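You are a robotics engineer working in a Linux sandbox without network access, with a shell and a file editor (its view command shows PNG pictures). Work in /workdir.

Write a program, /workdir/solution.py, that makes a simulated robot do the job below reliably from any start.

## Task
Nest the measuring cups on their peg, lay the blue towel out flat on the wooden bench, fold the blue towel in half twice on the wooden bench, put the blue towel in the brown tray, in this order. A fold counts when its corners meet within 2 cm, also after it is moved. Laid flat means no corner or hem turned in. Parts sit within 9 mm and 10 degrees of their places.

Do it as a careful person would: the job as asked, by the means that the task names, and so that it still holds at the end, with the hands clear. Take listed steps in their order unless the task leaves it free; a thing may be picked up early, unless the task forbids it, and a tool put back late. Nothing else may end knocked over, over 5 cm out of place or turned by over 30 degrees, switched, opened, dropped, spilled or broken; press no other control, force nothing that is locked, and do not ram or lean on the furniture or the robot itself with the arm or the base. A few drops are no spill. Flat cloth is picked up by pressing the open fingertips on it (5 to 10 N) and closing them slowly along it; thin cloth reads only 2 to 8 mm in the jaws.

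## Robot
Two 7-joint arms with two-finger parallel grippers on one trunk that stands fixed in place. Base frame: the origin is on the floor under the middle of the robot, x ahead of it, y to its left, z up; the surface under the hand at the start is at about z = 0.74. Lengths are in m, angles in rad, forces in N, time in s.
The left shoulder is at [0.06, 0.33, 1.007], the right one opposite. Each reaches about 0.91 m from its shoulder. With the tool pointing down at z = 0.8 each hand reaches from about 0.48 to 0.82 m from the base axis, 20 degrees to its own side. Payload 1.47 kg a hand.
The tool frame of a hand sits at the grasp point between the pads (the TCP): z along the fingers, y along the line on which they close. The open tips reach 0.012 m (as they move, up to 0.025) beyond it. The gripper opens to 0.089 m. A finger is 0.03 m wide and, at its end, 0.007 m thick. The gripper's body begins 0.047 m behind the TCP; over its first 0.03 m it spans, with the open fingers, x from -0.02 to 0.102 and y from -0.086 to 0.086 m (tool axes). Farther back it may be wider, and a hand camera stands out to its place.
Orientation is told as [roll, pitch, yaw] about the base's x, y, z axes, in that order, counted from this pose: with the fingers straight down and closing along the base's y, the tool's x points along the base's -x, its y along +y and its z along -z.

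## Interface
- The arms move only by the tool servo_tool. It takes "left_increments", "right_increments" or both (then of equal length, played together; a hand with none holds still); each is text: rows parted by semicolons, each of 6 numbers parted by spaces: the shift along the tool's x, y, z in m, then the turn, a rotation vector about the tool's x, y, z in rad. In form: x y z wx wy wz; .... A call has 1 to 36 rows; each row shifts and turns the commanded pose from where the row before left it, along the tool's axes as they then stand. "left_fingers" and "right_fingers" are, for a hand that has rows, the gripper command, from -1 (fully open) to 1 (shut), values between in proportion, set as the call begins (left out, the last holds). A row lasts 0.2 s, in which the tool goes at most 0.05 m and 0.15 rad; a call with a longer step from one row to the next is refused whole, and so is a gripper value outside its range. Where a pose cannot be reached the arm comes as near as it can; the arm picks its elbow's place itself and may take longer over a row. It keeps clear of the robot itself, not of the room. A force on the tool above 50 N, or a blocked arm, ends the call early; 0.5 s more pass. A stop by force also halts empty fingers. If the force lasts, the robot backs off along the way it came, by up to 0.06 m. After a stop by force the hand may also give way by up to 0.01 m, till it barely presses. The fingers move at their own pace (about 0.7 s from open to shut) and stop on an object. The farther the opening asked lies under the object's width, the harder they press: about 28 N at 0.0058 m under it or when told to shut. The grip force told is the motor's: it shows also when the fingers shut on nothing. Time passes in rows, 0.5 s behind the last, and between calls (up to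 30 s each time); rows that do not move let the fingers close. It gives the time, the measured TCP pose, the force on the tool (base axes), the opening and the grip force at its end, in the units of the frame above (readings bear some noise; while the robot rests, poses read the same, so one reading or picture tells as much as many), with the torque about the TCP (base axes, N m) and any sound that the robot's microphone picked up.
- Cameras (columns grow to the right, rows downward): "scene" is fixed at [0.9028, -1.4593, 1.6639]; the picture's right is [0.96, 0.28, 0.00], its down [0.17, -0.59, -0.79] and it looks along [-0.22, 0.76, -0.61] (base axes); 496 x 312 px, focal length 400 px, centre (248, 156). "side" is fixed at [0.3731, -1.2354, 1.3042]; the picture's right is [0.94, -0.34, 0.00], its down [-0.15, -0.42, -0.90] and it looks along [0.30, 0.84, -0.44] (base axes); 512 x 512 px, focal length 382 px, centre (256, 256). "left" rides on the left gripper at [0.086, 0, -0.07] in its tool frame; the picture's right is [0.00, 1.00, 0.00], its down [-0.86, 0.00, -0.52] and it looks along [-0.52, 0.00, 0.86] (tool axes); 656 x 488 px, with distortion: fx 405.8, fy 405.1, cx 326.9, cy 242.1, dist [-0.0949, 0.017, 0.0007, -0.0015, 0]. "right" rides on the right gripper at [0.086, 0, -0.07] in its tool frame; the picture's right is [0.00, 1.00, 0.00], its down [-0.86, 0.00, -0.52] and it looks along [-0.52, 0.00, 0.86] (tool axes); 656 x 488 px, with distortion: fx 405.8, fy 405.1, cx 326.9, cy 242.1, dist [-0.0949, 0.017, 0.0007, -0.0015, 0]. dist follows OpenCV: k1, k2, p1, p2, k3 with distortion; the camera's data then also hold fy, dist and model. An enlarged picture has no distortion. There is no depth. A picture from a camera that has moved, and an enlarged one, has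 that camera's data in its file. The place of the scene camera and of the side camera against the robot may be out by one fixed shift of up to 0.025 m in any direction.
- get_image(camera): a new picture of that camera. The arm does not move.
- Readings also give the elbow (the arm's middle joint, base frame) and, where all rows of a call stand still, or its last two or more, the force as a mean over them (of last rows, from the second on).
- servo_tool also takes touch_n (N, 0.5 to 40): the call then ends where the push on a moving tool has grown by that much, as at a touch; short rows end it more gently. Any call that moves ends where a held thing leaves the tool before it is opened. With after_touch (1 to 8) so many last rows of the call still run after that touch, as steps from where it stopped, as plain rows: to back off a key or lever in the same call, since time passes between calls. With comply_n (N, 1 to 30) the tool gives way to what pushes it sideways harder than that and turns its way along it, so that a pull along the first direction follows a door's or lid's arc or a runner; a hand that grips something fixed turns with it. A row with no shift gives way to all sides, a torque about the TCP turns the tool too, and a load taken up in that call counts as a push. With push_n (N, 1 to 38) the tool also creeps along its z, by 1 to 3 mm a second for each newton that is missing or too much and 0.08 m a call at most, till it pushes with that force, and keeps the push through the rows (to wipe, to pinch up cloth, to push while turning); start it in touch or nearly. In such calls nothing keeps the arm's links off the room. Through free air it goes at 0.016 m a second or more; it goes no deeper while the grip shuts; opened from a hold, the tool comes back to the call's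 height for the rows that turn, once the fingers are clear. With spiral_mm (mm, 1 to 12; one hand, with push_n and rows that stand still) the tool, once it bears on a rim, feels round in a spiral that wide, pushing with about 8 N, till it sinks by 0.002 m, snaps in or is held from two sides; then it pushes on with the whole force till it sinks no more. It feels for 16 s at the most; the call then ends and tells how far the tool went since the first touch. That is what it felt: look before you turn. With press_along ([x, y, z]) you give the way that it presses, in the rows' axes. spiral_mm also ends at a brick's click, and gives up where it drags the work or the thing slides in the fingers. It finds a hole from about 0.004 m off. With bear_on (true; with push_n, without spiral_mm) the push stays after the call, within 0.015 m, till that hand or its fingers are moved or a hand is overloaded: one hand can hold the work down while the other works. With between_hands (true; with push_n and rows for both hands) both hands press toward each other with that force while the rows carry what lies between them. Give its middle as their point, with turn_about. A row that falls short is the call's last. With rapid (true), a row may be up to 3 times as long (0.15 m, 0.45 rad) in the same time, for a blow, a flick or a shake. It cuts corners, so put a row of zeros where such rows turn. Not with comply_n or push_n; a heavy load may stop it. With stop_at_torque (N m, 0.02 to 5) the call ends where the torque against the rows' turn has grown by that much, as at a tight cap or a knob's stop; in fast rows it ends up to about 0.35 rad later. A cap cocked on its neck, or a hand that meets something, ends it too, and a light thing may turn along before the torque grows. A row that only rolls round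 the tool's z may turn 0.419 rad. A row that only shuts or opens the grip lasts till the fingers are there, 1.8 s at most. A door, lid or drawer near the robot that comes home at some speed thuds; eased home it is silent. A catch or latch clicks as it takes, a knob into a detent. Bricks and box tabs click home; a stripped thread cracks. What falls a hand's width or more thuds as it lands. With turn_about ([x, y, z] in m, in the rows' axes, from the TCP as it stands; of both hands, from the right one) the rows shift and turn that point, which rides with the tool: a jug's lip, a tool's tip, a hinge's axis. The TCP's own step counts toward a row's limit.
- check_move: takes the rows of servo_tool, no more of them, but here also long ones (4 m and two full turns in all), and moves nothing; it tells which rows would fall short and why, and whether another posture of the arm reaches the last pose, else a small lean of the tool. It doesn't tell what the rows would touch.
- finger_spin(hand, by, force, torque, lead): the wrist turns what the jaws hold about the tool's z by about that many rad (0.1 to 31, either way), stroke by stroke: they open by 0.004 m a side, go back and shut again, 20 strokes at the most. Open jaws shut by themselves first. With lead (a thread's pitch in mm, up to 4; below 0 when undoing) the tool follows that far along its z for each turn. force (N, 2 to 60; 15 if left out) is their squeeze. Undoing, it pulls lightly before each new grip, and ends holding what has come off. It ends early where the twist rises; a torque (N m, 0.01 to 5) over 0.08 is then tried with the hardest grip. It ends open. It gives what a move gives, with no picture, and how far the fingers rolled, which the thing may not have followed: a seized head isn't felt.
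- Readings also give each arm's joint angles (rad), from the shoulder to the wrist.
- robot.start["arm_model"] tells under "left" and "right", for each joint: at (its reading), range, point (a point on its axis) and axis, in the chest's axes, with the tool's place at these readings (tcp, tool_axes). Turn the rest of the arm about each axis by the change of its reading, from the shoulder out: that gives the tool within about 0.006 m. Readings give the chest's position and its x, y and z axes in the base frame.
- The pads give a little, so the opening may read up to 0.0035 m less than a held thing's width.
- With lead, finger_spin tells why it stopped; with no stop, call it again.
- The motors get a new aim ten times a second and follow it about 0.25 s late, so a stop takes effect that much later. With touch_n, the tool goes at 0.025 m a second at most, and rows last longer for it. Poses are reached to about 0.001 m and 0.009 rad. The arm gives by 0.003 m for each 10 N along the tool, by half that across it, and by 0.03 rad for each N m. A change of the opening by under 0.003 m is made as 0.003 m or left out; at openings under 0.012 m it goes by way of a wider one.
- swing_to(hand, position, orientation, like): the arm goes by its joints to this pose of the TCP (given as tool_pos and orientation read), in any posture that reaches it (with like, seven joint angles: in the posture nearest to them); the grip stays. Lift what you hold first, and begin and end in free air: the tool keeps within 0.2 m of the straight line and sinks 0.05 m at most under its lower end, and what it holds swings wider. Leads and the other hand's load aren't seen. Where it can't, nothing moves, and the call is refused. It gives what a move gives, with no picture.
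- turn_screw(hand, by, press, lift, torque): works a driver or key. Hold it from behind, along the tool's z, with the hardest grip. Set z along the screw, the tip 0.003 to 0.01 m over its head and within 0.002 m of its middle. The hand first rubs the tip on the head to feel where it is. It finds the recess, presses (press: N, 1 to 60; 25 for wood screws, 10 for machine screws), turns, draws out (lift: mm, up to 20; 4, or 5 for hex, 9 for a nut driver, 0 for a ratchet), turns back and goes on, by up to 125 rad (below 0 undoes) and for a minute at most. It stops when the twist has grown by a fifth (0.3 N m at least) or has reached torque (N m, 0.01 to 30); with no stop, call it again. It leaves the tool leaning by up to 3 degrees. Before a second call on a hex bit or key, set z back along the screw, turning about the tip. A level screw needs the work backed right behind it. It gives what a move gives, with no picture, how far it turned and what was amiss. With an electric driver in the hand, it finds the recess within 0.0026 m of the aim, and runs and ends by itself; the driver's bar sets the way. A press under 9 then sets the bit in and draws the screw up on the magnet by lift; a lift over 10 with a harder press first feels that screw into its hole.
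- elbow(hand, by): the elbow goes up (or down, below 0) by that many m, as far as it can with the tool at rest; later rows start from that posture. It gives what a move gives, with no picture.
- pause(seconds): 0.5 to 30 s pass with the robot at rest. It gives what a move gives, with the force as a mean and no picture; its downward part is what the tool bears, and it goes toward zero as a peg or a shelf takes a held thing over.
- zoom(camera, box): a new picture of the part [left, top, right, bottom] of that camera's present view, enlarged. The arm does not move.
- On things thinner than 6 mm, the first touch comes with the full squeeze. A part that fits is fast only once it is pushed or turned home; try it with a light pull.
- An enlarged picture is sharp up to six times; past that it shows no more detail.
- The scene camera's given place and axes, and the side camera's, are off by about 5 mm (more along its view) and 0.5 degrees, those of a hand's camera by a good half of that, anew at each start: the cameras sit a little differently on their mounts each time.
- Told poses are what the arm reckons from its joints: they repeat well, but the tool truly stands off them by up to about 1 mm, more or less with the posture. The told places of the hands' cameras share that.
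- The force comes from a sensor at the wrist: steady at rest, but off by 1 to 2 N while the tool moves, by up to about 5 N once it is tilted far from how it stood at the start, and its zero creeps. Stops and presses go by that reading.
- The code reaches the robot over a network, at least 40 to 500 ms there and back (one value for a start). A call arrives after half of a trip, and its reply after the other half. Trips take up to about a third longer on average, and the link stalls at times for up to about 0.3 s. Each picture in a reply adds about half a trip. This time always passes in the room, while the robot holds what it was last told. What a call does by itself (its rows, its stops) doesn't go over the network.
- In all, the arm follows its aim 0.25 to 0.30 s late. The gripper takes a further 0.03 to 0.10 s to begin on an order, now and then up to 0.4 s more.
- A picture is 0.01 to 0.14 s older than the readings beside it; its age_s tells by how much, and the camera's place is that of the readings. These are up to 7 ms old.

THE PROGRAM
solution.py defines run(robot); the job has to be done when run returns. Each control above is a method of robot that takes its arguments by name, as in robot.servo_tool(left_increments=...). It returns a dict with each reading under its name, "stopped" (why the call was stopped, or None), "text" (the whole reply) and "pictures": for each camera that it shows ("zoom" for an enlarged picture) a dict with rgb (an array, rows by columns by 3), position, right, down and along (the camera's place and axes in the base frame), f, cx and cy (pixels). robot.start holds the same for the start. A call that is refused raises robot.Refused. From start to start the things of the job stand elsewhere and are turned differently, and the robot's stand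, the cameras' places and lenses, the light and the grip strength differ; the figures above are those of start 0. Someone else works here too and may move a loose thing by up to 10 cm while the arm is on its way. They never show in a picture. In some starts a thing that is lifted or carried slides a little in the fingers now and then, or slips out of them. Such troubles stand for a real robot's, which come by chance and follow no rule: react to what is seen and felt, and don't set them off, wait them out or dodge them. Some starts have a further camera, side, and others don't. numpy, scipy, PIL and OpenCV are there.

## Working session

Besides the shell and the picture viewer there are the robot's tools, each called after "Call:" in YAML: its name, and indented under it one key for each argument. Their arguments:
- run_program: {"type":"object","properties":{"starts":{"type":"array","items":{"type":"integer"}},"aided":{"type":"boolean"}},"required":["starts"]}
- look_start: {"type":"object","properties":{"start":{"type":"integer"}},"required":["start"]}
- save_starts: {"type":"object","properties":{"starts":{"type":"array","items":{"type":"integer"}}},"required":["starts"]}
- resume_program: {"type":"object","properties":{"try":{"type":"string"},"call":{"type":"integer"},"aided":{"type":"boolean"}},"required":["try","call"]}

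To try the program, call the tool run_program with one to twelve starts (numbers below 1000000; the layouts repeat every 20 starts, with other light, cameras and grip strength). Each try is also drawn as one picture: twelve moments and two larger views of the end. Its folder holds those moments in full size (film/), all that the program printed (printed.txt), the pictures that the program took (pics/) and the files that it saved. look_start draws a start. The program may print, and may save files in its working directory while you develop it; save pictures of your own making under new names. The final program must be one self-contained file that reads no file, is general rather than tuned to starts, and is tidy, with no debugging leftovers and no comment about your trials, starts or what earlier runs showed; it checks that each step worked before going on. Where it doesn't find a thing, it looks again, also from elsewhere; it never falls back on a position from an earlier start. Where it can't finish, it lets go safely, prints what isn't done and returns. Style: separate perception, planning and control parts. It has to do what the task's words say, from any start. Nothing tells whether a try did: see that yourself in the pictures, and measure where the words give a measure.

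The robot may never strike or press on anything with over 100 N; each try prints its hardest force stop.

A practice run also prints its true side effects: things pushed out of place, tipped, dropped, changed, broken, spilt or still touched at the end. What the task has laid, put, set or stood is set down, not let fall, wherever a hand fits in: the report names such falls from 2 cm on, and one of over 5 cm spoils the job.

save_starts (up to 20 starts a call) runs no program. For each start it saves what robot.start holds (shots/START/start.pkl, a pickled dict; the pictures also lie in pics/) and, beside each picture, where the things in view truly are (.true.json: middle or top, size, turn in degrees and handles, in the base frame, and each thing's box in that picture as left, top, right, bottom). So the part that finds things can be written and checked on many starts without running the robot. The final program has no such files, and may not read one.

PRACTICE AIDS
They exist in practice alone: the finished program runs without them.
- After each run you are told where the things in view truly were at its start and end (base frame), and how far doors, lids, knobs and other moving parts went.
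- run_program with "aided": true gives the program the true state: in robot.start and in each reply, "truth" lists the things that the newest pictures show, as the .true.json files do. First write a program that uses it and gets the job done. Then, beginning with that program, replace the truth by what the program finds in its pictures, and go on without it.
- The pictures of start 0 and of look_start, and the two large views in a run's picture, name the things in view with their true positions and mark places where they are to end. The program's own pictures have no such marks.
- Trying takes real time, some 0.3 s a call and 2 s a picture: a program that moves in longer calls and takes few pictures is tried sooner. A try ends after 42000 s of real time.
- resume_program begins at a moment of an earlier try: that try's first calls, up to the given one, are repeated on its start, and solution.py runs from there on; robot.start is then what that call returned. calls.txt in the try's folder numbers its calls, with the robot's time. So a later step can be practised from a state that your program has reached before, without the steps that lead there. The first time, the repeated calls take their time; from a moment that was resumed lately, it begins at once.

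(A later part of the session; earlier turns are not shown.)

```bash
cd /workdir && wc -l src/* dev/*.py && cat src/70_toweljob*
```

```text
   130 src/00_head.py
   248 src/20_vision.py
   223 src/30_cups.py
    88 src/35_bench.py
   134 src/37_towel.py
   138 src/40_plan.py
   160 src/42_plan_cups.py
   151 src/44_plan_towel.py
   150 src/50_control.py
   234 src/60_cupjob.py
   298 src/70_toweljob.py
    14 src/90_run.py
    45 dev/base.py
    16 dev/callpic.py
    28 dev/colours.py
    20 dev/colours2.py
    23 dev/cupdata.py
    45 dev/dbg.py
    14 dev/exp1.py
    32 dev/exp2.py
    24 dev/exp3.py
    34 dev/exp4.py
    27 dev/exp5.py
    21 dev/exp6.py
    48 dev/exp_common.py
    34 dev/fake.py
    42 dev/fit_dims.py
    51 dev/fit_fingers.py
    23 dev/kin.py
    10 dev/offline.py
   173 dev/old_control.py
    12 dev/run_cups.py
    30 dev/run_e1.py
    38 dev/run_e2.py
     8 dev/run_t1.py
    16 dev/run_t2.py
     9 dev/t1.py
    13 dev/t2.py
     6 dev/t3.py
     9 dev/t4.py
    15 dev/t5.py
    10 dev/t6.py
    21 dev/t7.py
    15 dev/t8.py
    13 dev/t9.py
    16 dev/test_cups.py
    15 dev/test_grasp.py
    23 dev/test_mount.py
     9 dev/test_mount2.py
     4 dev/test_rect.py
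    49 dev/towel_dbg.py
    15 dev/towelviz.py
     6 dev/truth.py
    19 dev/zoommap.py
  3049 total


# ----------------------------------------------------------------------------
# Control: handling cloth
# ----------------------------------------------------------------------------
class ClothHands:
    """Looks at the towel, pinches it and carries it; held tells which hand has which pinch."""

    def __init__(self, arms, eyes, scene):
        self.arms, self.eyes, self.scene, self.models = arms, eyes, scene, arms.model
        self.held = {}

    def free(self):
        return [hand for hand in ("right", "left") if hand not in self.held]

    def holders(self):
        return {hand: self.arms.pose(hand) for hand in self.held}

    def tips(self, hand):
        return self.arms.pose(hand).apply(SHUT_TIPS)

    def span(self):
        return float(np.linalg.norm(self.tips("left") - self.tips("right")))

    def view(self, hand):
        view = self.eyes.look(hand)
        view.hide(self.scene.parts)
        return view

    def lift_clear(self, hands):
        lifts = {hand: 0.9 - self.arms.place(hand)[2] for hand in hands if self.arms.place(hand)[2] < 0.89}
        if lifts:
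            self.arms.shift({hand: lift * UP for hand, lift in lifts.items()})

    def look(self, target=None, distance=0.58):
        """A map of the towel, from a hand that is free."""
        free, views = self.free(), []
        target = np.array([self.scene.near + 0.21, self.scene.lane]) if target is None else target
        self.lift_clear(free)
        for _ in range(2):
            goals = {hand: rest_pose(hand) for hand in free}
            goals[free[0]] = overhead(self.models[free[0]], target, distance)
            self.arms.reach(goals, {hand: FULL_OPENING for hand in free})
            views.append(self.view(free[0]))
            towel = TowelMap(views, self.scene)
            if self.held or not towel.found or len(towel.hidden()) < 60:
                break
            target = (towel.hidden().mean(0) + towel.middle) / 2
        towel.best = towel.corners() if towel.found else []
        record(self, towel)  # DBG
        return towel

    def holds(self):
        return all(self.arms.opening(hand) > 0.0008 for hand in self.held)

    def refind(self, hand, corner, reach=0.015):
        """A corner as this hand's camera now sees it."""
        near = TowelMap([self.view(hand)], self.scene, corner.place - 0.1 - reach, corner.place + 0.1 + reach)
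        for reach, twist in ((reach, 0.2), (reach / 3, 0.08), (0.003, 0.04)):
            corner = near.match_corner(corner, corner.hem, reach, twist)
        return corner

    def pinch(self, *pinches):
        """Pinches the cloth with one hand or two; True if every hand has some."""
        pinches = {pinch.hand: pinch for pinch in pinches}
        openings = {hand: pinch.opening for hand, pinch in pinches.items()}
        goals = {hand: pinches[hand].pose.moved(0.11 * UP) if hand in pinches else rest_pose(hand) for hand in self.free()}
        if not self.arms.reach(goals, openings):
            log('  not reached')  # DBG
            return False
        for hand, pinch in pinches.items():
            if pinch.corner.score > CLEAN:
                corner = self.refind(hand, pinch.corner)
                log('  close', hand, round(corner.score, 2), (corner.place - pinch.corner.place) * 1000, truth_of(self, corner))  # DBG
                if corner.score > 0.6:
                    pinches[hand] = pinch.moved_to(corner)
        self.arms.follow({hand: [pinch.pose.moved(0.05 * UP), pinch.pose.moved(0.006 * UP)] for hand, pinch in pinches.items()}, speed=0.12)
        self.arms.grip(openings, rows=4, push_n=6)
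        self.arms.grip({hand: 0.0 for hand in pinches}, rows=4, push_n=6)
        self.held.update(pinches)
        self.arms.shift({hand: 0.02 * UP for hand in pinches}, speed=0.1)
        log('  PINCH', {hand: self.arms.opening(hand) for hand in pinches})  # DBG
        return self.holds()

    def let_go(self, *hands, opening=0.05):
        """Opens these hands, or all that hold, and lifts them."""
        hands = hands or list(self.held)
        if hands:
            self.arms.grip({hand: opening for hand in hands})
            self.lift_clear(hands)
        self.held = {hand: pinch for hand, pinch in self.held.items() if hand not in hands}

    def station(self, xy, height, span=0.0):
        """Poses for the hands that hold the towel, side by side around a point, the pinched edges facing inward."""
        return {hand: pinch.carried(self.models[hand], np.add(xy, [0.0, SIDE[hand] * span / 2]), height, [0.0, -SIDE[hand]])
                for hand, pinch in self.held.items()}

    def run_through(self, stations, **options):
        """Carries the cloth through these poses; True if the hands still have it."""
        self.arms.follow({hand: [station[hand] for station in stations] for hand in stations[0]}, **options)
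        return self.holds()

    def trail(self):
        """Hangs the towel from the hand that holds it and draws it out on the bench."""
        (hand,) = self.held
        way = plan_trail(self.scene, hand)
        self.arms.shift({hand: at_height((way[0][0] - self.arms.place(hand)[:2]) * [0.3, 0.7], 0.2)})
        self.arms.travel(self.station(*way[0]))
        self.arms.pause(1.0)
        return self.holds() and self.run_through([self.station(*point) for point in way[1:]], speed=0.2)

    def stretch(self, xy, height, longest):
        """Hangs the towel between both hands and draws it taut; gives the span."""
        span = np.clip(self.span() - 0.03, 0.22, longest - 0.03)
        goal = self.station(np.add(xy, [0.05, 0.0]), 0.75 * height, span)
        routes = {hand: self.models[hand].route(self.arms.joints(hand), self.arms.aim[hand], goal[hand]) for hand in HANDS}
        for left, right in zip(routes["left"], routes["right"]):
            apart = (left.place - right.place) * [1, 1, 0]
            widen = max(min(span, 0.25) - np.linalg.norm(apart), 0.0) / 2 * unit(apart)
            left.place, right.place = left.place + widen, right.place - widen
        self.arms.follow(routes)
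        self.run_through([self.station(xy, height, span)])
        self.arms.shift({hand: np.array([0.0, SIDE[hand] * (longest - span) / 2, 0.0]) for hand in HANDS}, speed=0.025, touch_n=3)
        log('  SPAN', round(self.span(), 3), 'of', round(longest, 3), self.arms.force('left'), self.arms.force('right'))  # DBG
        self.arms.robot.towel()  # DBG
        return self.span()

    def lay(self, way, y, span):
        return self.holds() and self.run_through([self.station((x, y), height, span) for x, height in way], speed=0.2)


# ----------------------------------------------------------------------------
# Control: laying the towel flat
# ----------------------------------------------------------------------------
class Spreading:
    """Hung by its diagonal and laid down, the towel shows its other corners; by two of one hem it is laid flat."""

    def __init__(self, hands):
        self.hands, self.scene, self.models = hands, hands.scene, hands.models
        self.trust_pairs = True

    def step(self):
        """One look and one go at the towel; gives its map if it lies flat already."""
        towel = self.hands.look()
        if is_flat(towel):
            return towel
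        if not self.by_hem(towel):
            self.by_diagonal(towel)
        self.hands.let_go()
        return None

    def by_hem(self, towel):
        trusted, self.trust_pairs = self.trust_pairs, True
        for corners in hem_pairs(towel.best) if trusted else []:
            pair = plan_pair(self.models, self.scene, corners)
            if pair:
                log('ACTION pair', [(p.hand, p.side, truth_of(self.hands, p.corner)) for p in pair])  # DBG
                self.trust_pairs = self.hands.pinch(*pair) and self.spread()
                return True
        return False

    def by_diagonal(self, towel):
        hands = self.hands
        first = next(filter(None, (plan_pinch(self.models, HANDS, self.scene, pinchable(corner)) for corner in towel.best)), None)
        log('ACTION single', first and (round(first.corner.score, 2), first.hand, first.side, truth_of(hands, first.corner)))  # DBG
        if not (first and hands.pinch(first) and hands.trail()):
            return
        towel = hands.look(np.array([0.46, self.scene.lane - 0.04]), 0.48)
        if self.by_neighbour(towel):
            return
        holder = hands.tips(first.hand)[:2]
        back = unit(plan_trail(self.scene, first.hand)[0][0] - holder)
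        ends = sorted(towel.best, key=lambda corner: -(corner.place - holder) @ back)[:2]
        second = next(filter(None, (plan_pinch(self.models, hands.free(), self.scene, pinchable(corner), hands.holders())
                                    for corner in ends)), None)
        log('ACTION tip', second and (round(second.corner.score, 2), second.hand, second.side, truth_of(hands, second.corner)))  # DBG
        if not (second and hands.pinch(second)):
            return
        y = self.scene.lane - 0.03
        span = hands.stretch((0.34, y), 0.47, 0.53)
        drop = np.interp(span, (0.36, 0.46), (0.42, 0.28))
        if hands.lay(plan_laying(0.3, 0.68, drop, 0.045), y, span - 0.01):
            kept = max(hands.held.values(), key=lambda pinch: pinch.corner.score)
            if kept.corner.score > CLEAN:
                hands.let_go(OTHER[kept.hand])
                self.by_neighbour(hands.look(np.array([0.46, y]), 0.48))

    def by_neighbour(self, towel):
        """With a corner in one hand, takes the other corner of its hem, if that shows, and spreads the towel."""
        hands = self.hands
        (first,) = hands.held.values()
        for corner in neighbours(towel.best, first.corner.hem, hands.tips(first.hand)):
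            second = plan_pinch(self.models, hands.free(), self.scene, corner, hands.holders(), hem=True)
            if second:
                log('ACTION neighbour', (round(corner.score, 2), second.hand, second.side, truth_of(hands, corner)))  # DBG
                if hands.pinch(second):
                    self.spread()
                return True
        return False

    def spread(self):
        """Lays the towel down the lane from the two corners held; False if they were not those of a whole hem."""
        hands, near, full = self.hands, self.scene.near, TOWEL_WIDTH - 2 * PINCH_INSET
        drop = TOWEL_LENGTH - PINCH_DEPTH
        # A corner falls open best when it is laid with the same face up as it was pinched.
        away = any(SIDE[hand] * (pinch.corner.inward @ normal(pinch.corner.along)) < 0 for hand, pinch in hands.held.items())
        log('  SPREAD away', away, {hand: round(SIDE[hand] * (pinch.corner.inward @ normal(pinch.corner.along))) for hand, pinch in hands.held.items()})  # DBG
        span = hands.stretch((0.36 if away else 0.55, self.scene.lane), drop + 0.07, full + 0.004)
        way = plan_laying(near - 0.03, near + drop + 0.005, drop, 0.012) if away else plan_laying(near + TOWEL_LENGTH + 0.03, near + PINCH_DEPTH, drop, 0.012)
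        hands.lay(way, self.scene.lane, min(span - 0.002, full))
        return span > full - 0.02


# ----------------------------------------------------------------------------
# Control: folding the towel and putting it away
# ----------------------------------------------------------------------------
class Folding:
    """Folds the near hem onto the far one, then the left side onto the right, and carries the towel to the tray."""

    def __init__(self, hands):
        self.hands, self.scene, self.models = hands, hands.scene, hands.models

    def over(self, goals, short, height, lean=None):
        """Poses that hold the pinched edges so high and so far short of their goal corners."""
        poses = {}
        for hand, pinch in self.hands.held.items():
            xy = goals[hand].at(short, PINCH_INSET)
            poses[hand] = pinch.carried(self.models[hand], xy, height, goals[hand].along)
            if lean and hand in lean:
                axes = tool_axes(heading(-pinch.side * goals[hand].along), lean[hand])
                poses[hand] = Pose(at_height(xy, BENCH_Z + height) - axes @ SHUT_TIPS, axes)
        return poses

    def first(self, towel, depth, short, height, opening):
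        hands, frame = self.hands, towel.frame()

        def corner(end, hand):
            place = frame_corner(frame, end, SIDE[hand]).place
            return min((corner for corner in towel.best if corner.hem), key=lambda corner: np.linalg.norm(corner.place - place))

        pair = [min(pinches(self.models[hand], hand, self.scene, corner(-1, hand), depth), key=lambda option: option[1],
                    default=(None,))[0] for hand in HANDS]
        log('ACTION fold1', depth, short, height, opening, [p and p.side for p in pair])  # DBG
        if None in pair or not hands.pinch(*pair):
            return False
        span, y = TOWEL_WIDTH - 2 * PINCH_INSET - 0.002, frame.middle[1]
        if not hands.lay([(0.32, 0.06), (0.31, 0.13), (0.31, 0.2), (0.37, 0.17)], y, span):
            return False
        goals = {hand: Corner(np.array([0.61, y + SIDE[hand] * TOWEL_WIDTH / 2]), np.array([-1.0, 0.0]), np.array([0.0, -SIDE[hand]]))
                 for hand in HANDS}
        hands.run_through([self.over(goals, 0.18, 0.13, {hand: (0.35, 0.0) for hand in HANDS})], speed=0.15)
        for hand in HANDS:
            near = TowelMap([hands.view(hand)], self.scene, goals[hand].place - 0.16, goals[hand].place + 0.16)
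            seen = [c for c in near.corners() if c.score > 0.7 and c.inward @ goals[hand].inward > 0.9 and c.along @ goals[hand].along > 0.9] if near.found else []
            log('  goal', hand, [(c.place, round(c.score, 2), truth_of(hands, c)) for c in seen])  # DBG
            if not seen:
                return False
            goals[hand] = seen[0]
        along = unit(goals["right"].place - goals["left"].place)
        goals = {hand: Corner(goal.place, -normal(along), SIDE[hand] * along) for hand, goal in goals.items()}
        hands.run_through([self.over(goals, *point) for point in plan_fold_arc(TOWEL_LENGTH, short, height)[2:]], speed=0.1)
        hands.arms.robot.towel()  # DBG
        hands.let_go(opening=opening)
        return True

    def second(self, towel, depth, short, height, opening, lean):
        hands, frame = self.hands, towel.frame()
        ends = {"left": -1, "right": 1}
        corners = {hand: frame_corner(frame, end, 1, True) for hand, end in ends.items()}
        goals = {hand: frame_corner(frame, end, -1, True) for hand, end in ends.items()}
        for corner in (*corners.values(), *goals.values()):
            corner.place = corner.at(0.0, 0.004)
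        log('ACTION fold2', depth, short, height, opening, lean, frame.middle, frame.angle, frame.size)  # DBG
        if not hands.pinch(*(Pinch(hand, corner, -1, depth) for hand, corner in corners.items())):
            return False
        arc = plan_fold_arc(frame.size[1], short, height)
        hands.run_through([self.over(goals, *point, {"left": (0.0, -lean * min(k / 2, 1))}) for k, point in enumerate(arc)], speed=0.1)
        hands.arms.robot.towel()  # DBG
        hands.let_go(opening=opening)
        return True

    def put_away(self, towel, depth):
        hands, frame, tray = self.hands, towel.frame(), self.scene.tray
        edge = Corner(frame.at([-PINCH_INSET, -frame.size[1] / 2]), frame.axes[1], frame.axes[0])
        log('ACTION put', depth, frame.middle, frame.angle, frame.size)  # DBG
        pinch = Pinch("right", edge, 1, depth)
        if not hands.pinch(pinch):
            return False
        model, drop = self.models["right"], frame.size[1] - depth
        hands.run_through([{"right": pinch.carried(model, edge.at(inward, PINCH_INSET), height, edge.along)}
                           for inward, height in ((0.04, 0.07), (0.09, 0.16), (0.1, 0.23))], speed=0.1)
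        hands.arms.robot.towel()  # DBG
        end = depth - frame.size[1] / 2
        hands.run_through([{"right": pinch.carried(model, tray.at([0.0, across]), height, tray.axes[0])} for across, height in (
            (end + drop + 0.04, 0.23), (end + drop + 0.03, drop + 0.05), (end + 0.7 * drop, 0.75 * drop), (end + 0.02, 0.045), (end, TRAY_FLOOR + 0.012))], speed=0.1)
        hands.arms.robot.towel()  # DBG
        hands.let_go(opening=0.06)
        return True
```

```bash
cd /workdir && cat src/00_head.py src/37_towel.py src/44_plan_towel.py
```

```text
"""Nest the measuring cups, lay the towel flat, fold it twice and put it in the tray."""
from functools import lru_cache

import cv2
import numpy as np
from scipy.spatial.transform import Rotation

HANDS = ("left", "right")
SIDE = {"left": 1.0, "right": -1.0}
OTHER = {"left": "right", "right": "left"}
UP = np.array([0.0, 0.0, 1.0])
BENCH_Z = 0.74

# ----------------------------------------------------------------------------
# Geometry
# ----------------------------------------------------------------------------
FINGERS_DOWN = np.diag([-1.0, 1.0, -1.0])


def unit(v):
    v = np.asarray(v, float)
    return v / max(np.linalg.norm(v), 1e-12)


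def wrap(angle):
    return (angle + np.pi) % (2 * np.pi) - np.pi


def heading(v):
    return float(np.arctan2(v[1], v[0]))


def direction(angle):
    return np.array([np.cos(angle), np.sin(angle)])


def normal(v):
    """The plane vector turned a quarter turn counterclockwise."""
    return np.array([-v[1], v[0]])


def at_height(xy, z):
    return np.array([xy[0], xy[1], z])


def turn(vector):
    return cv2.Rodrigues(np.asarray(vector, float))[0]


def turn_vector(matrix):
    return Rotation.from_matrix(matrix).as_rotvec()


def tool_axes(yaw, lean=(0.0, 0.0)):
    """Fingers down at this yaw, then swung toward the plane vector lean by its length (rad)."""
    return turn([lean[1], -lean[0], 0.0]) @ turn([0.0, 0.0, yaw]) @ FINGERS_DOWN


class Pose:
    """A place and axes (the columns of a rotation); a * b is b, given in the frame a."""

    def __init__(self, place=(0.0, 0.0, 0.0), axes=np.eye(3)):
        self.place, self.axes = np.array(place, float), np.array(axes, float)

    def __mul__(self, other):
        return Pose(self.apply(other.place), self.axes @ other.axes)

    def apply(self, points):
        return np.asarray(points) @ self.axes.T + self.place

    def inverse(self):
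        return Pose(-self.place @ self.axes, self.axes.T)

    def moved(self, shift, twist=(0.0, 0.0, 0.0)):
        """Shifted and turned along the axes of the frame it is given in."""
        return Pose(self.place + shift, turn(twist) @ self.axes)

    def offset_from(self, other):
        """The shift and twist by which the other pose is moved onto this one."""
        return np.r_[self.place - other.place, turn_vector(self.axes @ other.axes.T)]

    def toward(self, other, share):
        return self.moved(*(share * other.offset_from(self)).reshape(2, 3))

    def angle_to(self, other):
        return float(np.linalg.norm(turn_vector(self.axes.T @ other.axes)))

    def distance_to(self, other):
        return float(np.linalg.norm(self.place - other.place))


def circle(radius, z, x=0.0, count=64):
    angles = np.arange(count) * 2 * np.pi / count
    return np.c_[x + radius * np.cos(angles), radius * np.sin(angles), np.full(count, z)]


def box(xs, ys, zs):
    return np.array([[x, y, z] for x in xs for y in ys for z in zs], float)


# ----------------------------------------------------------------------------
# The hand, in its tool frame
# ----------------------------------------------------------------------------
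FULL_OPENING = 0.0888
ARM_RADIUS = 0.06
BALL = np.r_[circle(1.08, 0.0, count=8), circle(0.76, 0.76, count=8), circle(0.76, -0.76, count=8), [UP, -UP]]
HAND_BALLS = np.array([[0.086, 0, -0.07, 0.032]] + [[0, side * 0.03, z, radius] for side in (1, -1) for z, radius in
                                                    ((-0.015, 0.03), (-0.075, 0.042), (-0.125, 0.042))])
CAMERA = Pose([0.0863, 0.0, -0.0704], turn([0, -0.5434, 0]) @ turn([0, 0, np.pi / 2]))


def tip_reach(opening):
    """How far the fingertips stand beyond the TCP; they swing on links as they close."""
    return float(np.interp(opening, [0.0, 0.02, 0.05, 0.07, FULL_OPENING], [0.0275, 0.027, 0.024, 0.0195, 0.0125]))


def finger_parts(opening):
    """The two fingers with their links, each as the corner points of a convex body."""
    tip, pad = tip_reach(opening), opening / 2
    finger = np.r_[box((-0.016, 0.016), (pad, pad + 0.009), (tip + 0.001,)),
                   box((-0.017, 0.017), (pad, pad + 0.013), (tip - 0.04,))]
    link = box((-0.019, 0.019), (pad - 0.002, pad + 0.035), (tip - 0.038, tip - 0.075))
    return [part * [1, side, 1] for part in (finger, link) for side in (1, -1)]


def hand_parts(opening):
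    """The fingers, the gripper's body and the camera with its stalk."""
    return finger_parts(opening) + [box((-0.04, 0.04), (-0.066, 0.066), (-0.06, -0.15)),
                                    np.r_[box((0.066, 0.106), (-0.022, 0.022), (-0.052, -0.088)),
                                          box((0.03,), (-0.01, 0.01), (-0.115, -0.13))]]


# ----------------------------------------------------------------------------
# Perception: the towel
# ----------------------------------------------------------------------------
TOWEL_LENGTH, TOWEL_WIDTH, CLOTH_Z = 0.45, 0.336, BENCH_Z + 0.002
BLUE, PALE, BARE = range(3)
# The stripes run along the short edges; these are the bands next to each of the two hems.
HEM_BANDS = {"blue": [(0.0, 0.018, BLUE), (0.018, 0.062, PALE)],
             "white": [(0.0, 0.021, PALE), (0.021, 0.0435, BLUE), (0.0435, 0.064, PALE)]}
CLEAN = 0.83


class Corner:
    """A corner of the towel, with the ways along its long edge and along its hem, and how well it shows."""

    def __init__(self, place, inward, along, hem=None, score=0.0):
        self.place, self.inward, self.along, self.hem, self.score = place, inward, along, hem, score

    def at(self, inward, along):
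        return self.place + inward * self.inward + along * self.along


@lru_cache(maxsize=None)
def corner_patches(hem):
    """The patches of one colour in and around a corner, as (points, colour)."""
    def patch(inward, along):
        return np.dstack(np.meshgrid(np.linspace(*inward, 5), np.linspace(*along, 5))).reshape(-1, 2)

    patches = [(patch((near + 0.003, far - 0.003), across), colour) for near, far, colour in HEM_BANDS[hem]
               for across in ((0.003, 0.02), (0.024, 0.045))]
    patches += [(patch((-0.012, -0.003), across), BARE) for across in ((-0.008, 0.02), (0.024, 0.045))]
    patches += [(patch(along, (-0.012, -0.003)), BARE) for along in ((0.0, 0.025), (0.03, 0.055))]
    return np.array([points for points, _ in patches]), np.array([colour for _, colour in patches])


class TowelMap:
    """The towel seen from above: the colours of the bench's cells and the towel's outline among them."""

    def __init__(self, views, scene, low=(0.16, -0.7), high=(1.0, 0.45)):
        self.grid, self.views = Grid(0.002, low, high), views
        blue, pale, wood, count = self.grid.likeness(views, CLOTH_Z, ("blue",), ("white", "grey"), ("wood", "yellow"))
        self.colours, self.seen = np.dstack([blue, pale, wood]), count > 0
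        cloth = (blue + pale > 0.5) & scene.may_be_cloth(self.grid.xy)
        cloth = cv2.morphologyEx(cloth.astype(np.uint8), cv2.MORPH_OPEN, np.ones((3, 3), np.uint8))
        _, labels = cv2.connectedComponents(cloth)
        stripes = np.bincount(labels.ravel(), ((blue > 0.6) & (cloth > 0)).ravel())
        self.found = stripes.max() * self.grid.step ** 2 > 0.0008
        self.mask = np.zeros_like(cloth)
        if self.found:
            contour = max(cv2.findContours((labels == stripes.argmax()).astype(np.uint8), cv2.RETR_EXTERNAL,
                                           cv2.CHAIN_APPROX_NONE)[0], key=len)
            cv2.fillPoly(self.mask, [contour], 1)
            self.outline = self.grid.points(contour[:, 0])
            self.points = self.grid.xy[self.mask > 0]
            self.middle, self.area = self.points.mean(0), len(self.points) * self.grid.step ** 2

    def colours_at(self, points):
        cells = self.grid.cells(points)
        return sample(self.colours, cells.reshape(len(cells), -1, 2)).reshape(cells.shape[:-1] + (3,))

    def tips(self, radius=0.025):
        """The points at which the outline juts out, each with the way into the cloth."""
        near = [self.points[np.linalg.norm(self.points - point, axis=1) < radius] for point in self.outline[::2]]
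        shares = np.array([len(points) for points in near]) * self.grid.step ** 2 / (np.pi * radius ** 2)
        tips = []
        for k in np.argsort(shares):
            point = self.outline[2 * k]
            if shares[k] < 0.44 and all(np.linalg.norm(point - other) > radius for other, _ in tips):
                tips.append((point, unit(near[k].mean(0) - point)))
        return tips

    def match_corner(self, guess, hem, reach, twist):
        """The corner with this hem that shows best within reach and twist of a guess."""
        patches, colours = corner_patches(hem)
        shifts = np.dstack(np.meshgrid(*[np.linspace(-reach, reach, 7)] * 2)).reshape(-1, 2)
        frames = np.array([[guess.inward, guess.along] @ turn(-angle * UP)[:2, :2] for angle in np.linspace(-twist, twist, 9)])
        points = guess.place + shifts[:, None, None, None] + (patches @ frames[:, None])
        shown = self.colours_at(points.reshape((-1,) + points.shape[2:])).mean(2)[:, np.arange(len(colours)), colours]
        best = (shown.mean(1) + 0.3 * shown.min(1)).argmax()
        return Corner(guess.place + shifts[best // len(frames)], *frames[best % len(frames)], hem, float(shown[best].min()))

    def corners(self):
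        """For each tip of the outline the corner that it is most like, the best first."""
        corners = []
        for point, way in self.tips():
            edges = unit(way + normal(way)), unit(way - normal(way))
            guess = max((self.match_corner(Corner(point, *edges[::order]), hem, 0.009, 0.4)
                         for order in (1, -1) for hem in HEM_BANDS), key=lambda corner: corner.score)
            corner = self.match_corner(guess, guess.hem, 0.003, 0.08)
            corners.append(corner if corner.score > 0.3 else Corner(point, *edges))
            corners[-1].tip, corners[-1].way = point, way
        return sorted(corners, key=lambda corner: -corner.score)

    def hidden(self):
        """The points of the outline beyond which the views show nothing."""
        beside = cv2.dilate((~self.seen).astype(np.uint8), np.ones((9, 9), np.uint8))
        return self.grid.xy[(beside > 0) & (self.mask > 0)]

    def frame(self):
        """The least rectangle around the towel, its first side the one that runs more along x."""
        middle, size, angle = cv2.minAreaRect(self.outline.astype(np.float32))
        turns = int(np.round(angle / 90))
        return Rectangle(middle, np.radians(angle - 90 * turns), np.roll(size, turns) + self.grid.step)


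def is_flat(towel):
    """Whether the whole towel lies open, with every corner out."""
    if not towel.found:
        return False
    frame = towel.frame()
    gaps = np.linalg.norm(frame.corners()[:, None] - towel.outline, axis=-1).min(1)
    log('  FLAT? area %.3f' % (towel.area / (TOWEL_LENGTH * TOWEL_WIDTH)), 'frame', frame.middle, round(frame.angle, 2), frame.size, 'gaps', gaps)  # DBG
    return (towel.area > 0.95 * TOWEL_LENGTH * TOWEL_WIDTH and gaps.max() < 0.018 and frame.size[0] > frame.size[1]
            and sum(corner.score > 0.7 for corner in towel.best) >= 3)


def hem_pairs(corners):
    """The pairs of clean corners that may be the two ends of one hem."""
    clean = [corner for corner in corners if corner.score > CLEAN]
    for k, first in enumerate(clean):
        for second in clean[k + 1:]:
            apart = np.linalg.norm(first.place - second.place)
            if first.hem == second.hem and apart < TOWEL_WIDTH + 0.015 and (apart > 0.22 or second.score > 0.95):
                yield first, second


def neighbours(corners, hem, held):
    """The clean corners that may share their hem with the corner held at this point."""
    for corner in corners:
        toward = held - at_height(corner.place, CLOTH_Z)
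        if (corner.score > CLEAN and corner.hem == hem and 0.15 < np.linalg.norm(toward) < TOWEL_WIDTH + 0.005
                and corner.along @ unit(toward[:2]) > 0.6):
            yield corner


# ----------------------------------------------------------------------------
# Planning: the towel
# ----------------------------------------------------------------------------
PINCH_DEPTH = 0.04  # so much cloth is gathered into the jaws
PINCH_INSET = 0.018  # from the corner to the middle of the fingers, along the edge that is pinched
OUTSIDE = 0.01  # the outer finger comes down so far beside that edge
SHUT_TIPS = np.array([0.0, 0.0, tip_reach(0.0)])


class Scene:
    """What stands around the towel, and the free lane between the tray and the cups."""

    def __init__(self, edge, tray, board, cups):
        self.edge, self.tray, self.board, self.cups = edge, tray, board, cups
        self.parts = [part for cup in cups for part in cup.parts()]
        self.right = tray.corners()[:, 1].max()
        self.left = min([board.corners()[:, 1].min()] + [part[:, 1].min() for part in self.parts])
        self.lane = (self.left + self.right) / 2
        self.near = max(edge + 0.035, 0.3)

    def may_be_cloth(self, xy):
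        return (xy[..., 0] > self.edge) & (self.board.gap(xy) > 0.004)

    def room(self, points):
        """The least gap between these points and the tray's rim, the board and the cups."""
        rim = np.maximum(np.abs(self.tray.gap(points) + 0.005) - 0.008, points[:, 2] - BENCH_Z - TRAY_HEIGHT)
        board = np.maximum(self.board.gap(points), points[:, 2] - BENCH_Z - BOARD_THICK)
        return min(gaps.min() for gaps in [rim, board] + [cup_gap(cup, points) - 0.01 for cup in self.cups])


def overhead(model, target, distance):
    """A viewpoint over a point of the bench from which the picture runs along the lane."""
    across = np.array([0.0, -model.side])
    for lean in np.arange(0.0, 0.9, 0.1):
        axes = tool_axes(heading(-across), 0.37 * across + lean * direction(model.azimuth(target)))
        pose = viewpoint(axes, at_height(target, BENCH_Z), distance * (1 - 0.15 * lean))
        if model.strain(pose) < 0.95:
            break
    return pose


def holding_pose(model, xy, height, camera):
    """The pose with the shut fingertips so high over a point and the camera to that side, leaning as reach demands."""
    outward = direction(model.azimuth(xy))
    near = np.linalg.norm(xy - model.shoulder[:2]) < 0.3 and height < 0.2
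    best = (np.inf, None)
    for lean in np.arange(0.0, -0.55, -0.05) if near else np.arange(0.0, 1.5, 0.05):
        axes = tool_axes(heading(-np.asarray(camera)), lean * outward)
        pose = Pose(at_height(xy, BENCH_Z + height) - axes @ SHUT_TIPS, axes)
        strain = model.strain(pose)
        if strain < best[0] or best[0] == np.inf:
            best = strain, pose
        if strain < 0.96:
            break
    return best[1]


class Pinch:
    """A hand's grip on an edge of the cloth next to a corner; side is 1 if that edge leaves it under the camera, or -1."""

    def __init__(self, hand, corner, side, depth, lean=np.zeros(2)):
        self.hand, self.corner, self.side, self.depth, self.lean = hand, corner, side, depth, lean
        self.opening = depth + OUTSIDE
        axes = tool_axes(heading(-side * corner.along), lean)
        tips = at_height(corner.at((depth - OUTSIDE) / 2, PINCH_INSET), BENCH_Z + 0.015 * np.linalg.norm(lean))
        self.pose = Pose(tips - tip_reach(self.opening) * axes[:, 2], axes)

    def moved_to(self, corner):
        return Pinch(self.hand, corner, self.side, self.depth, self.lean)

    def carried(self, model, xy, height, edge):
        """The hand's pose when it holds the cloth there, with the edge leaving this way."""
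        return holding_pose(model, np.asarray(xy), height, self.side * np.asarray(edge))


def pinches(model, hand, scene, corner, depth=PINCH_DEPTH):
    """The ways in which a hand can pinch a corner, each with its drawback."""
    outward = corner.along * np.sign(corner.along @ direction(model.azimuth(corner.place)))
    for side in (1, -1):
        for lean in (0.0, 0.15, -0.15, 0.3, -0.3):
            pinch = Pinch(hand, corner, side, depth, lean * outward)
            strain = model.strain(pinch.pose)
            if strain < 0.97:
                tips = pinch.pose.apply([[0, 0.03, 0], [0, -0.03, 0]])
                if scene.room(pinch.pose.apply(hand_points(pinch.opening))) > 0.003 and tips[:, 0].min() > scene.edge - 0.005:
                    yield pinch, max(strain, 0.6) + 2 * abs(lean) + 0.2 * (side > 0)
                break


def blind_corner(point, way):
    """A stand-in for a corner, by which a tip of the cloth is pinched squarely."""
    return Corner(point - PINCH_INSET * normal(way), way, normal(way))


def turns_freely(model, pinch):
    """Whether the wrist can follow the pinched edge as that is swung to run across the lane."""
    across = pinch.carried(model, pinch.corner.place, 0.0, [0.0, -model.side])
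    joints = [model.posture(pose) for pose in (pinch.pose, across)]
    return all(found is not None for found in joints) and abs(joints[0][6] - joints[1][6]) < 2.2


def plan_pinch(models, hands, scene, corner, others=None, hem=False):
    """The best pinch on a corner by one of these hands, clear of the others' poses; or None."""
    options = [option for hand in hands for option in pinches(models[hand], hand, scene, corner)]
    for pinch, _ in sorted(options, key=lambda option: option[1]):
        if hem and not turns_freely(models[pinch.hand], pinch):
            continue
        if not others or all(clearance(models, {**others, pinch.hand: pinch.pose.moved(lift * UP)}) > 0.015 for lift in (0, 0.11)):
            return pinch
    return None


def plan_pair(models, scene, corners):
    """Pinches for both hands on the two corners of a hem, or None."""
    for left, right in sorted((corners, corners[::-1]), key=lambda pair: pair[1].place[1] - pair[0].place[1]):
        first = left.place[1] > right.place[1] - 0.08 and plan_pinch(models, ["left"], scene, left, hem=True)
        second = first and plan_pinch(models, ["right"], scene, right, {"left": first.pose}, hem=True)
        if second:
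            return first, second
    return None


def plan_trail(scene, hand):
    """Points and heights along which one hand draws the hanging towel out on the bench."""
    start, end = np.array([[0.33, -0.07 * SIDE[hand]], [0.70, 0.16 * SIDE[hand]]]) + [0.0, scene.lane - 0.04]
    return [(start + share * (end - start), height) for share, height in ((0, 0.58), (0.08, 0.53), (0.4, 0.44), (1, 0.22))]


def plan_laying(start, end, drop, height):
    """Places along the lane and heights by which hanging cloth is laid down; it first touches at a flat slant."""
    return [(start, drop + 0.06)] + [(start + along * (end - start), height + (1 - down) * (drop - height))
                                     for along, down in ((0.06, 0.0), (0.3, 0.2), (0.7, 0.66), (1.0, 1.0))]


def pinchable(corner):
    return corner if corner.score > CLEAN else blind_corner(corner.tip, corner.way)


def frame_corner(frame, end, side, across=False):
    """A corner of a rectangle, to be pinched on its end, or (across) on its side."""
    edges = -end * frame.axes[0], -side * frame.axes[1]
    return Corner(frame.at(frame.size / 2 * [end, side]), *(edges[::-1] if across else edges))


def plan_fold_arc(length, short, height):
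    """Distances from the goal edge and heights by which an edge comes down on it without dragging the lower layer."""
    free = length / 2 - short
    return [(length / 2 - free * share * np.cos(angle), max(free * share * np.sin(angle), height))
            for angle, share in ((2.4, 0.92), (1.57, 0.8), (0.9, 0.86), (0.5, 0.92), (0.2, 0.97), (0.0, 1.0))]
```

```bash
cd /workdir && cat src/40_plan.py src/50_control.py dev/towel_dbg.py
```

```text
# ----------------------------------------------------------------------------
# Planning: reach
# ----------------------------------------------------------------------------
class Kinematics:
    """Forward and inverse kinematics of one arm, from the model that the robot tells."""

    def __init__(self, start, hand):
        model = start["arm_model"][hand]
        chest = np.array(start["chest position"])
        self.side = SIDE[hand]
        self.zero = np.array(model["at"])
        self.limits = np.array(model["range"])
        self.points = np.array(model["point"]) + chest
        self.axes = np.array([unit(a) for a in model["axis"]])
        self.tool = Pose(np.array(model["tcp"]) + chest, np.array(model["tool_axes"]).T)
        self.shoulder = self.points[0]

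    def forward(self, joints):
        """The tool's pose, and each joint's place and axis."""
        rot, shift, points, axes = np.eye(3), np.zeros(3), [], []
        for point, axis, angle in zip(self.points, self.axes, joints - self.zero):
            points.append(rot @ point + shift)
            axes.append(rot @ axis)
            step = turn(axis * angle)
            shift = shift + rot @ (point - step @ point)
            rot = rot @ step
        return Pose(shift, rot) * self.tool, np.array(points), np.array(axes)

    def balls(self, joints):
        """The middles of a chain of balls that stands for the arm, from the shoulder to the flange."""
        tool, points, _ = self.forward(joints)
        chain = [points[0], points[2], points[3], points[4], points[6] - 0.09 * tool.axes[:, 2], points[6]]
        return np.concatenate([np.linspace(a, b, int(np.linalg.norm(b - a) / 0.05) + 2)[1:]
                               for a, b in zip(chain[:-1], chain[1:])])

    def solve(self, pose, seed):
        joints = np.array(seed, float)
        for _ in range(30):
            tool, points, joint_axes = self.forward(joints)
            error = pose.offset_from(tool) * [1, 1, 1, 0.3, 0.3, 0.3]
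            if np.linalg.norm(error) < 5e-4:
                return joints
            jacobian = np.r_[np.cross(joint_axes, tool.place - points).T, 0.3 * joint_axes.T]
            step = jacobian.T @ np.linalg.solve(jacobian @ jacobian.T + 1e-4 * np.eye(6), error)
            joints = joints + step * min(1.0, 0.4 / np.abs(step).max())
            joints[:6] = np.clip(joints[:6], self.limits[:6, 0] + 0.05, self.limits[:6, 1] - 0.05)
        return None

    def azimuth(self, place):
        return heading(place[:2] - self.shoulder[:2])

    def posture(self, pose):
        """Joint angles with the elbow up and the last joint unwound, or None out of reach."""
        seed = np.array([-self.side * self.azimuth(pose.apply([0, 0, -0.25])), 0.2, 0.0, 1.8, 0.0, 1.2, 0.0])
        seed[6] = -self.side * heading(self.forward(seed)[0].axes.T @ pose.axes[:, 0])
        joints = self.solve(pose, seed)
        if joints is not None:
            joints[6] = wrap(joints[6])
        return joints

    def strain(self, pose):
        """How awkward a pose is: under 1 is well in reach, infinite is out of it."""
        joints = self.posture(pose)
        if joints is None:
            return np.inf
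        return max(abs(joints[6]) / 2.75, (1.5 - joints[3]) / 0.85, (joints[3] - 1.5) / 1.54)

    def is_twisted(self, joints):
        """Whether the arm has wound itself far from its natural posture."""
        return abs(joints[2]) > 1.2 and abs(joints[1]) > 0.25 or abs(joints[0]) > 2.2

    def route(self, joints, start, goal):
        """Poses along the straight way to a goal, turning the way that keeps the wrist off its stop."""
        def along(share):
            return Pose(start.place + share * (goal.place - start.place),
                        turn(share * swing) @ start.axes @ turn([0, 0, share * roll]))

        cross = np.cross(start.axes[:, 2], goal.axes[:, 2])
        swing = unit(cross) * np.arctan2(np.linalg.norm(cross), start.axes[:, 2] @ goal.axes[:, 2])
        roll = heading((turn(swing) @ start.axes).T @ goal.axes[:, 0])
        wrist = joints[6]
        for natural in filter(lambda found: found is not None, (self.posture(along(share)) for share in np.linspace(0, 1, 5))):
            wrist += wrap(natural[6] - wrist)
        roll -= self.side * (wrap(wrist) - wrist)
        return [along(share) for share in np.linspace(0, 1, 7)[1:]]


def viewpoint(axes, target, distance):
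    """The pose with these axes from which the hand's camera sees a target clear above the fingers."""
    return Pose(target - distance * axes @ CAMERA.axes @ unit([0, -0.17, 1]) - axes @ CAMERA.place, axes)


def plan_view(model, target, distance, around=0.0, lean=0.0):
    """A viewpoint with the camera turned so far around from the far side, leaning outward as reach demands."""
    azimuth = model.azimuth(target)
    for tried in np.arange(lean, 1.25, 0.1):
        pose = viewpoint(tool_axes(azimuth + np.pi + around, tried * direction(azimuth)), target, distance)
        if model.strain(pose) < 0.95:
            return pose
    return viewpoint(tool_axes(azimuth + np.pi, 0.4 * direction(azimuth)), target, distance)


def rest_pose(hand):
    return Pose([0.36, 0.40 * SIDE[hand], 1.08], tool_axes(np.pi))


def clearance(models, poses):
    """The gap between the two arms with their hands at these poses."""
    def balls(hand):
        joints = models[hand].posture(poses[hand])
        arm = models[hand].balls(joints) if joints is not None else np.zeros((0, 3))
        return np.r_[np.c_[arm, np.full(len(arm), 0.05)], np.c_[poses[hand].apply(HAND_BALLS[:, :3]), HAND_BALLS[:, 3]]]

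    left, right = balls("left")[:, None], balls("right")[None]
    return (np.linalg.norm((left - right)[..., :3], axis=-1) - left[..., 3] - right[..., 3]).min()


def plan_turns(models, joints, now, goals):
    """Steps that take the hands to their goals clear of each other: together, in turn, or by way of their rest."""
    def least_gap(steps):
        poses, gaps = dict(now), [0.04]
        for step in steps:
            for stage in zip(*(models[hand].route(joints[hand], poses[hand], goal) for hand, goal in step.items())):
                poses.update(zip(step, stage))
                gaps.append(clearance(models, poses))
        return min(gaps)

    in_turn = [{hand: goal} for hand, goal in goals.items()]
    best = (-np.inf, None)
    for steps in ([goals], in_turn, in_turn[::-1], [{hand: rest_pose(hand) for hand in goals}, goals]):
        gap = least_gap(steps)
        if gap > best[0] + 0.005:
            best = gap, steps
        if gap > 0.03:
            break
    return best[1]


# ----------------------------------------------------------------------------
# Control: arms and cameras
# ----------------------------------------------------------------------------
class Arms:
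    """Moves the hands along paths given in the base frame.

    Rows count from the commanded pose, which is not told; aim is its estimate from the rows sent and the poses read.
    """

    ROW_SHIFT, ROW_TURN, ROWS = 0.048, 0.145, 36

    def __init__(self, robot):
        self.robot = robot
        self.state = robot.start
        self.model = {hand: Kinematics(robot.start, hand) for hand in HANDS}
        self.aim = {hand: self.pose(hand) for hand in HANDS}

    def pose(self, hand):
        axes = Rotation.from_euler("xyz", self.state[hand + "_orientation"]).as_matrix() @ FINGERS_DOWN
        return Pose(self.state[hand + "_tool_pos"], axes)

    def place(self, hand):
        return np.array(self.state[hand + "_tool_pos"])

    def joints(self, hand):
        return np.array(self.state[hand + "_joint angles"])

    def force(self, hand):
        return np.array(self.state[hand + "_contact_force"])

    def opening(self, hand):
        return self.state[hand + "_opening"]

    def is_at(self, hand, pose):
        return self.pose(hand).distance_to(pose) < 0.006 and self.pose(hand).angle_to(pose) < 0.035

    def _servo(self, rows, openings, options):
        arguments = dict(options)
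        for hand, hand_rows in rows.items():
            arguments[hand + "_increments"] = "; ".join(" ".join(f"{v:.6f}" for v in row) for row in hand_rows)
            if hand in openings:
                arguments[hand + "_fingers"] = float(np.clip(1 - 2 * openings[hand] / FULL_OPENING, -1, 1))
        self.state = self.robot.servo_tool(**arguments)
        for hand, hand_rows in rows.items():
            for row in hand_rows:
                self.aim[hand] = self.aim[hand] * Pose(row[:3], turn(row[3:]))
            diverted = self.state["stopped"] or "push_n" in options or hand + " hand out of reach" in self.state["text"]
            on_course = not diverted and self.is_at(hand, self.aim[hand])
            self.aim[hand] = self.aim[hand].toward(self.pose(hand), 0.6 if on_course else 1.0)
        return not self.state["stopped"]

    def follow(self, paths, speed=0.24, openings=None, **options):
        """Runs the hands together through their lists of poses; False if the robot stopped early."""
        poses = {hand: self.aim[hand] for hand in paths}
        rows = {hand: [] for hand in paths}
        row_shift, row_turn = min(0.2 * speed, self.ROW_SHIFT), min(0.03 + speed, self.ROW_TURN)
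        for goals in zip(*paths.values()):
            legs = {hand: (goal.place - poses[hand].place, turn_vector(poses[hand].axes.T @ goal.axes))
                    for hand, goal in zip(paths, goals)}
            count = max(max(np.linalg.norm(shift) / row_shift, np.linalg.norm(twist) / row_turn)
                        for shift, twist in legs.values())
            count = max(1, int(np.ceil(count - 1e-6)))
            for (hand, (shift, twist)), goal in zip(legs.items(), goals):
                for k in range(count):
                    axes = poses[hand].axes @ turn(twist * k / count)
                    rows[hand].append(np.r_[axes.T @ shift, twist] / count)
                poses[hand] = goal
        total = len(next(iter(rows.values())))
        return all(self._servo({hand: r[first:first + self.ROWS] for hand, r in rows.items()}, openings or {}, options)
                   for first in range(0, total, self.ROWS))

    def move(self, hand, pose, opening=None, **options):
        """A straight move of one hand."""
        return self.follow({hand: [pose]}, openings=None if opening is None else {hand: opening}, **options)

    def shift(self, shifts, **options):
        """Shifts each hand by its vector, keeping its axes."""
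        return self.follow({hand: [self.aim[hand].moved(by)] for hand, by in shifts.items()}, **options)

    def grip(self, openings, rows=1, **options):
        """Sets the fingers while the hands stand still."""
        return self._servo({hand: [np.zeros(6)] * rows for hand in openings}, openings, options)

    def pause(self, seconds):
        self.state = self.robot.pause(seconds=seconds)

    def travel(self, goals, openings=None, speed=0.24):
        """Takes the hands through free air to their poses; True if all arrive."""
        paths = {hand: self.model[hand].route(self.joints(hand), self.aim[hand], goal) for hand, goal in goals.items()}
        self.follow(paths, speed=speed, openings=openings)
        return all(self.is_at(hand, goal) for hand, goal in goals.items())

    def untwist(self, hand):
        """Lifts an empty hand well clear and lets the arm swing back into its natural posture."""
        model = self.model[hand]
        azimuth = SIDE[hand] * max(SIDE[hand] * model.azimuth(self.place(hand)), 0.0)
        pose = Pose(at_height(model.shoulder[:2] + 0.45 * direction(azimuth), 1.05), tool_axes(azimuth + np.pi))
        self.shift({hand: max(0.97 - self.place(hand)[2], 0.0) * UP})
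        try:
            self.state = self.robot.swing_to(hand=hand, position=pose.place.tolist(), like=model.posture(pose).tolist(),
                                             orientation=[0.0, 0.0, float(wrap(azimuth + np.pi))])
        except self.robot.Refused:
            return
        self.aim[hand] = self.pose(hand)

    def reach(self, goals, openings=None):
        """Takes empty hands through free air to their poses, untwisting an arm where that is needed."""
        for again in (False, True):
            for hand, goal in goals.items():
                if not self.is_at(hand, goal) and (again or self.model[hand].is_twisted(self.joints(hand))):
                    self.untwist(hand)
            steps = plan_turns(self.model, {hand: self.joints(hand) for hand in HANDS}, self.aim, goals)
            if all(self.travel(step, openings) for step in steps):
                return True
        return False


class Eyes:
    """Takes pictures with the hands' cameras and keeps what is known about each camera."""

    def __init__(self, arms):
        self.arms, self.mounts, self.wood = arms, {}, {}
        self.tool_in_camera = {hand: told_pose(arms.state["pictures"][hand]).inverse() * arms.pose(hand) for hand in HANDS}

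    def shoot(self, hand):
        """A raw picture, with the hand's pose and the parts of the robot that may show in it."""
        picture = self.arms.robot.get_image(camera=hand)["pictures"][hand]
        tool, other = told_pose(picture) * self.tool_in_camera[hand], OTHER[hand]
        hiding = [tool.apply(part) for part in finger_parts(self.arms.opening(hand))]
        hiding += [self.arms.pose(other).apply(part) for part in hand_parts(self.arms.opening(other))]
        balls = self.arms.model[other].balls(self.arms.joints(other))
        hiding += [ball + ARM_RADIUS * BALL for ball in balls]
        ahead = [part for part in hiding if ((part - picture["position"]) @ picture["along"]).min() > 0.01]
        return picture, tool, ahead

    def calibrate(self, hand, shots):
        """Finds a camera's mount and colour cast from shots with open fingers; gives their views."""
        self.mounts[hand] = Mount([shot[0] for shot in shots], [shot[1] for shot in shots])
        self.wood[hand] = np.median([View(picture, hiding=hiding).wood for picture, _, hiding in shots], 0)
        return [self.view(hand, shot) for shot in shots]

    def view(self, hand, shot):
        view = View(shot[0], self.mounts[hand].pose, self.wood[hand], shot[2])
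        view.tool = shot[1]
        return view

    def look(self, hand):
        return self.view(hand, self.shoot(hand))
def truth_of(job, corner):
    t = job.arms.robot.thing('towel')
    if not t: return ''
    K = np.array(t['own_corners']); k = np.linalg.norm(K[:, :2] - corner.place, axis=1).argmin()
    return '%s true#%d err %s z%.3f' % (corner.hem, k, np.round((corner.place - K[k, :2]) * 1000), K[k, 2])
NLOOK = [0]
def record(job, towel):
    r = job.arms.robot; t = r.thing('towel'); NLOOK[0] += 1
    log('LOOK', NLOOK[0], 'call', r.n, 't=%.0f' % r.t, 'held', {h: p.corner.hem for h, p in job.held.items()}, 'area %.3f' % (towel.area if towel.found else 0), 'open', t and t.get('lies_open'),
        [('%.2f' % c.score, truth_of(job, c)) for c in towel.best if c.score > 0.7], t and t['own_corners'])
    y = job.scene.lane if not towel.found or towel.middle[1] > job.scene.right else towel.middle[1]
    im = draw_map(towel, towel.best, (0.2, y - 0.3), (0.84, y + 0.3), views=towel.views, extra=t['own_corners'] if t else ())
    cv2.imwrite('map_%02d.png' % NLOOK[0], im)
def setup(robot, cups=False):
    r = Spy(robot); arms = Arms(r); eyes = Eyes(arms)
    views = survey(arms, eyes)
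    job = CupJob(arms, eyes, views['left'])
    tray = find_rectangle(views['right'], 'brown', BENCH_Z + 0.02, TRAY_SIZE)
    edge = find_bench_edge(views['left'] + views['right'])
    if cups:
        arms.travel({'right': rest_pose('right')}); log('CUPS', job.run())
    scene = Scene(edge, tray, job.board, [c for c in job.cups.values() if c and (cups or job.board.gap(c.pose.place) < 0)])
    log('SCENE edge %.3f lane %.3f %.3f' % (edge, scene.right, scene.left))
    return r, arms, eyes, ClothHands(arms, eyes, scene)

def fold_errors(r, tag):
    t = r.towel(); K = np.array(t['own_corners']) if t else None
    if t: log('ERR', tag, 'pairs', np.round((K[0] - K[1]) * 1000), np.round((K[3] - K[2]) * 1000), 'max4 %.0f' % (1000 * max(np.linalg.norm(a - b) for a in K for b in K)), 'top', t['top_z'])
import glob, json
def load_pic(f):
    d = json.load(open(f[:-4] + '.json')); d['rgb'] = cv2.imread(f)[:, :, ::-1].copy(); return d
def resume_setup(robot, run):
    """Rebuilds what the survey of an earlier try found."""
    first = pickle.load(open('/workdir/shots/%d/start.pkl' % start_no(), 'rb'))
    r = Spy(robot); now = dict(robot.start); r.start = first
    arms = Arms(r); eyes = Eyes(arms); views = {}
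    for hand in HANDS:
        pics = [load_pic(f) for f in sorted(glob.glob('/workdir/runs/%s_start%d/pics/*_%s.png' % (run, start_no(), hand)))[1:5]]
        tools = [told_pose(p) * eyes.tool_in_camera[hand] for p in pics]
        views[hand] = eyes.calibrate(hand, [(p, t, [t.apply(part) for part in finger_parts(FULL_OPENING)]) for p, t in zip(pics, tools)])[1:]
    job = CupJob(arms, eyes, views['left'])
    scene = Scene(find_bench_edge(views['left'] + views['right']), find_rectangle(views['right'], 'brown', BENCH_Z + 0.02, TRAY_SIZE), job.board, [job.cups['teal']])
    arms.state = now; arms.aim = {hand: arms.pose(hand) for hand in HANDS}
    return r, arms, eyes, ClothHands(arms, eyes, scene)
def true_corners(r):
    r.get_image(camera='scene'); return np.array(r.thing('towel')['own_corners'])
def run_no():
    import re
    return int(re.search(r'(\d+)_', os.path.basename(os.getcwd())).group(1))
```

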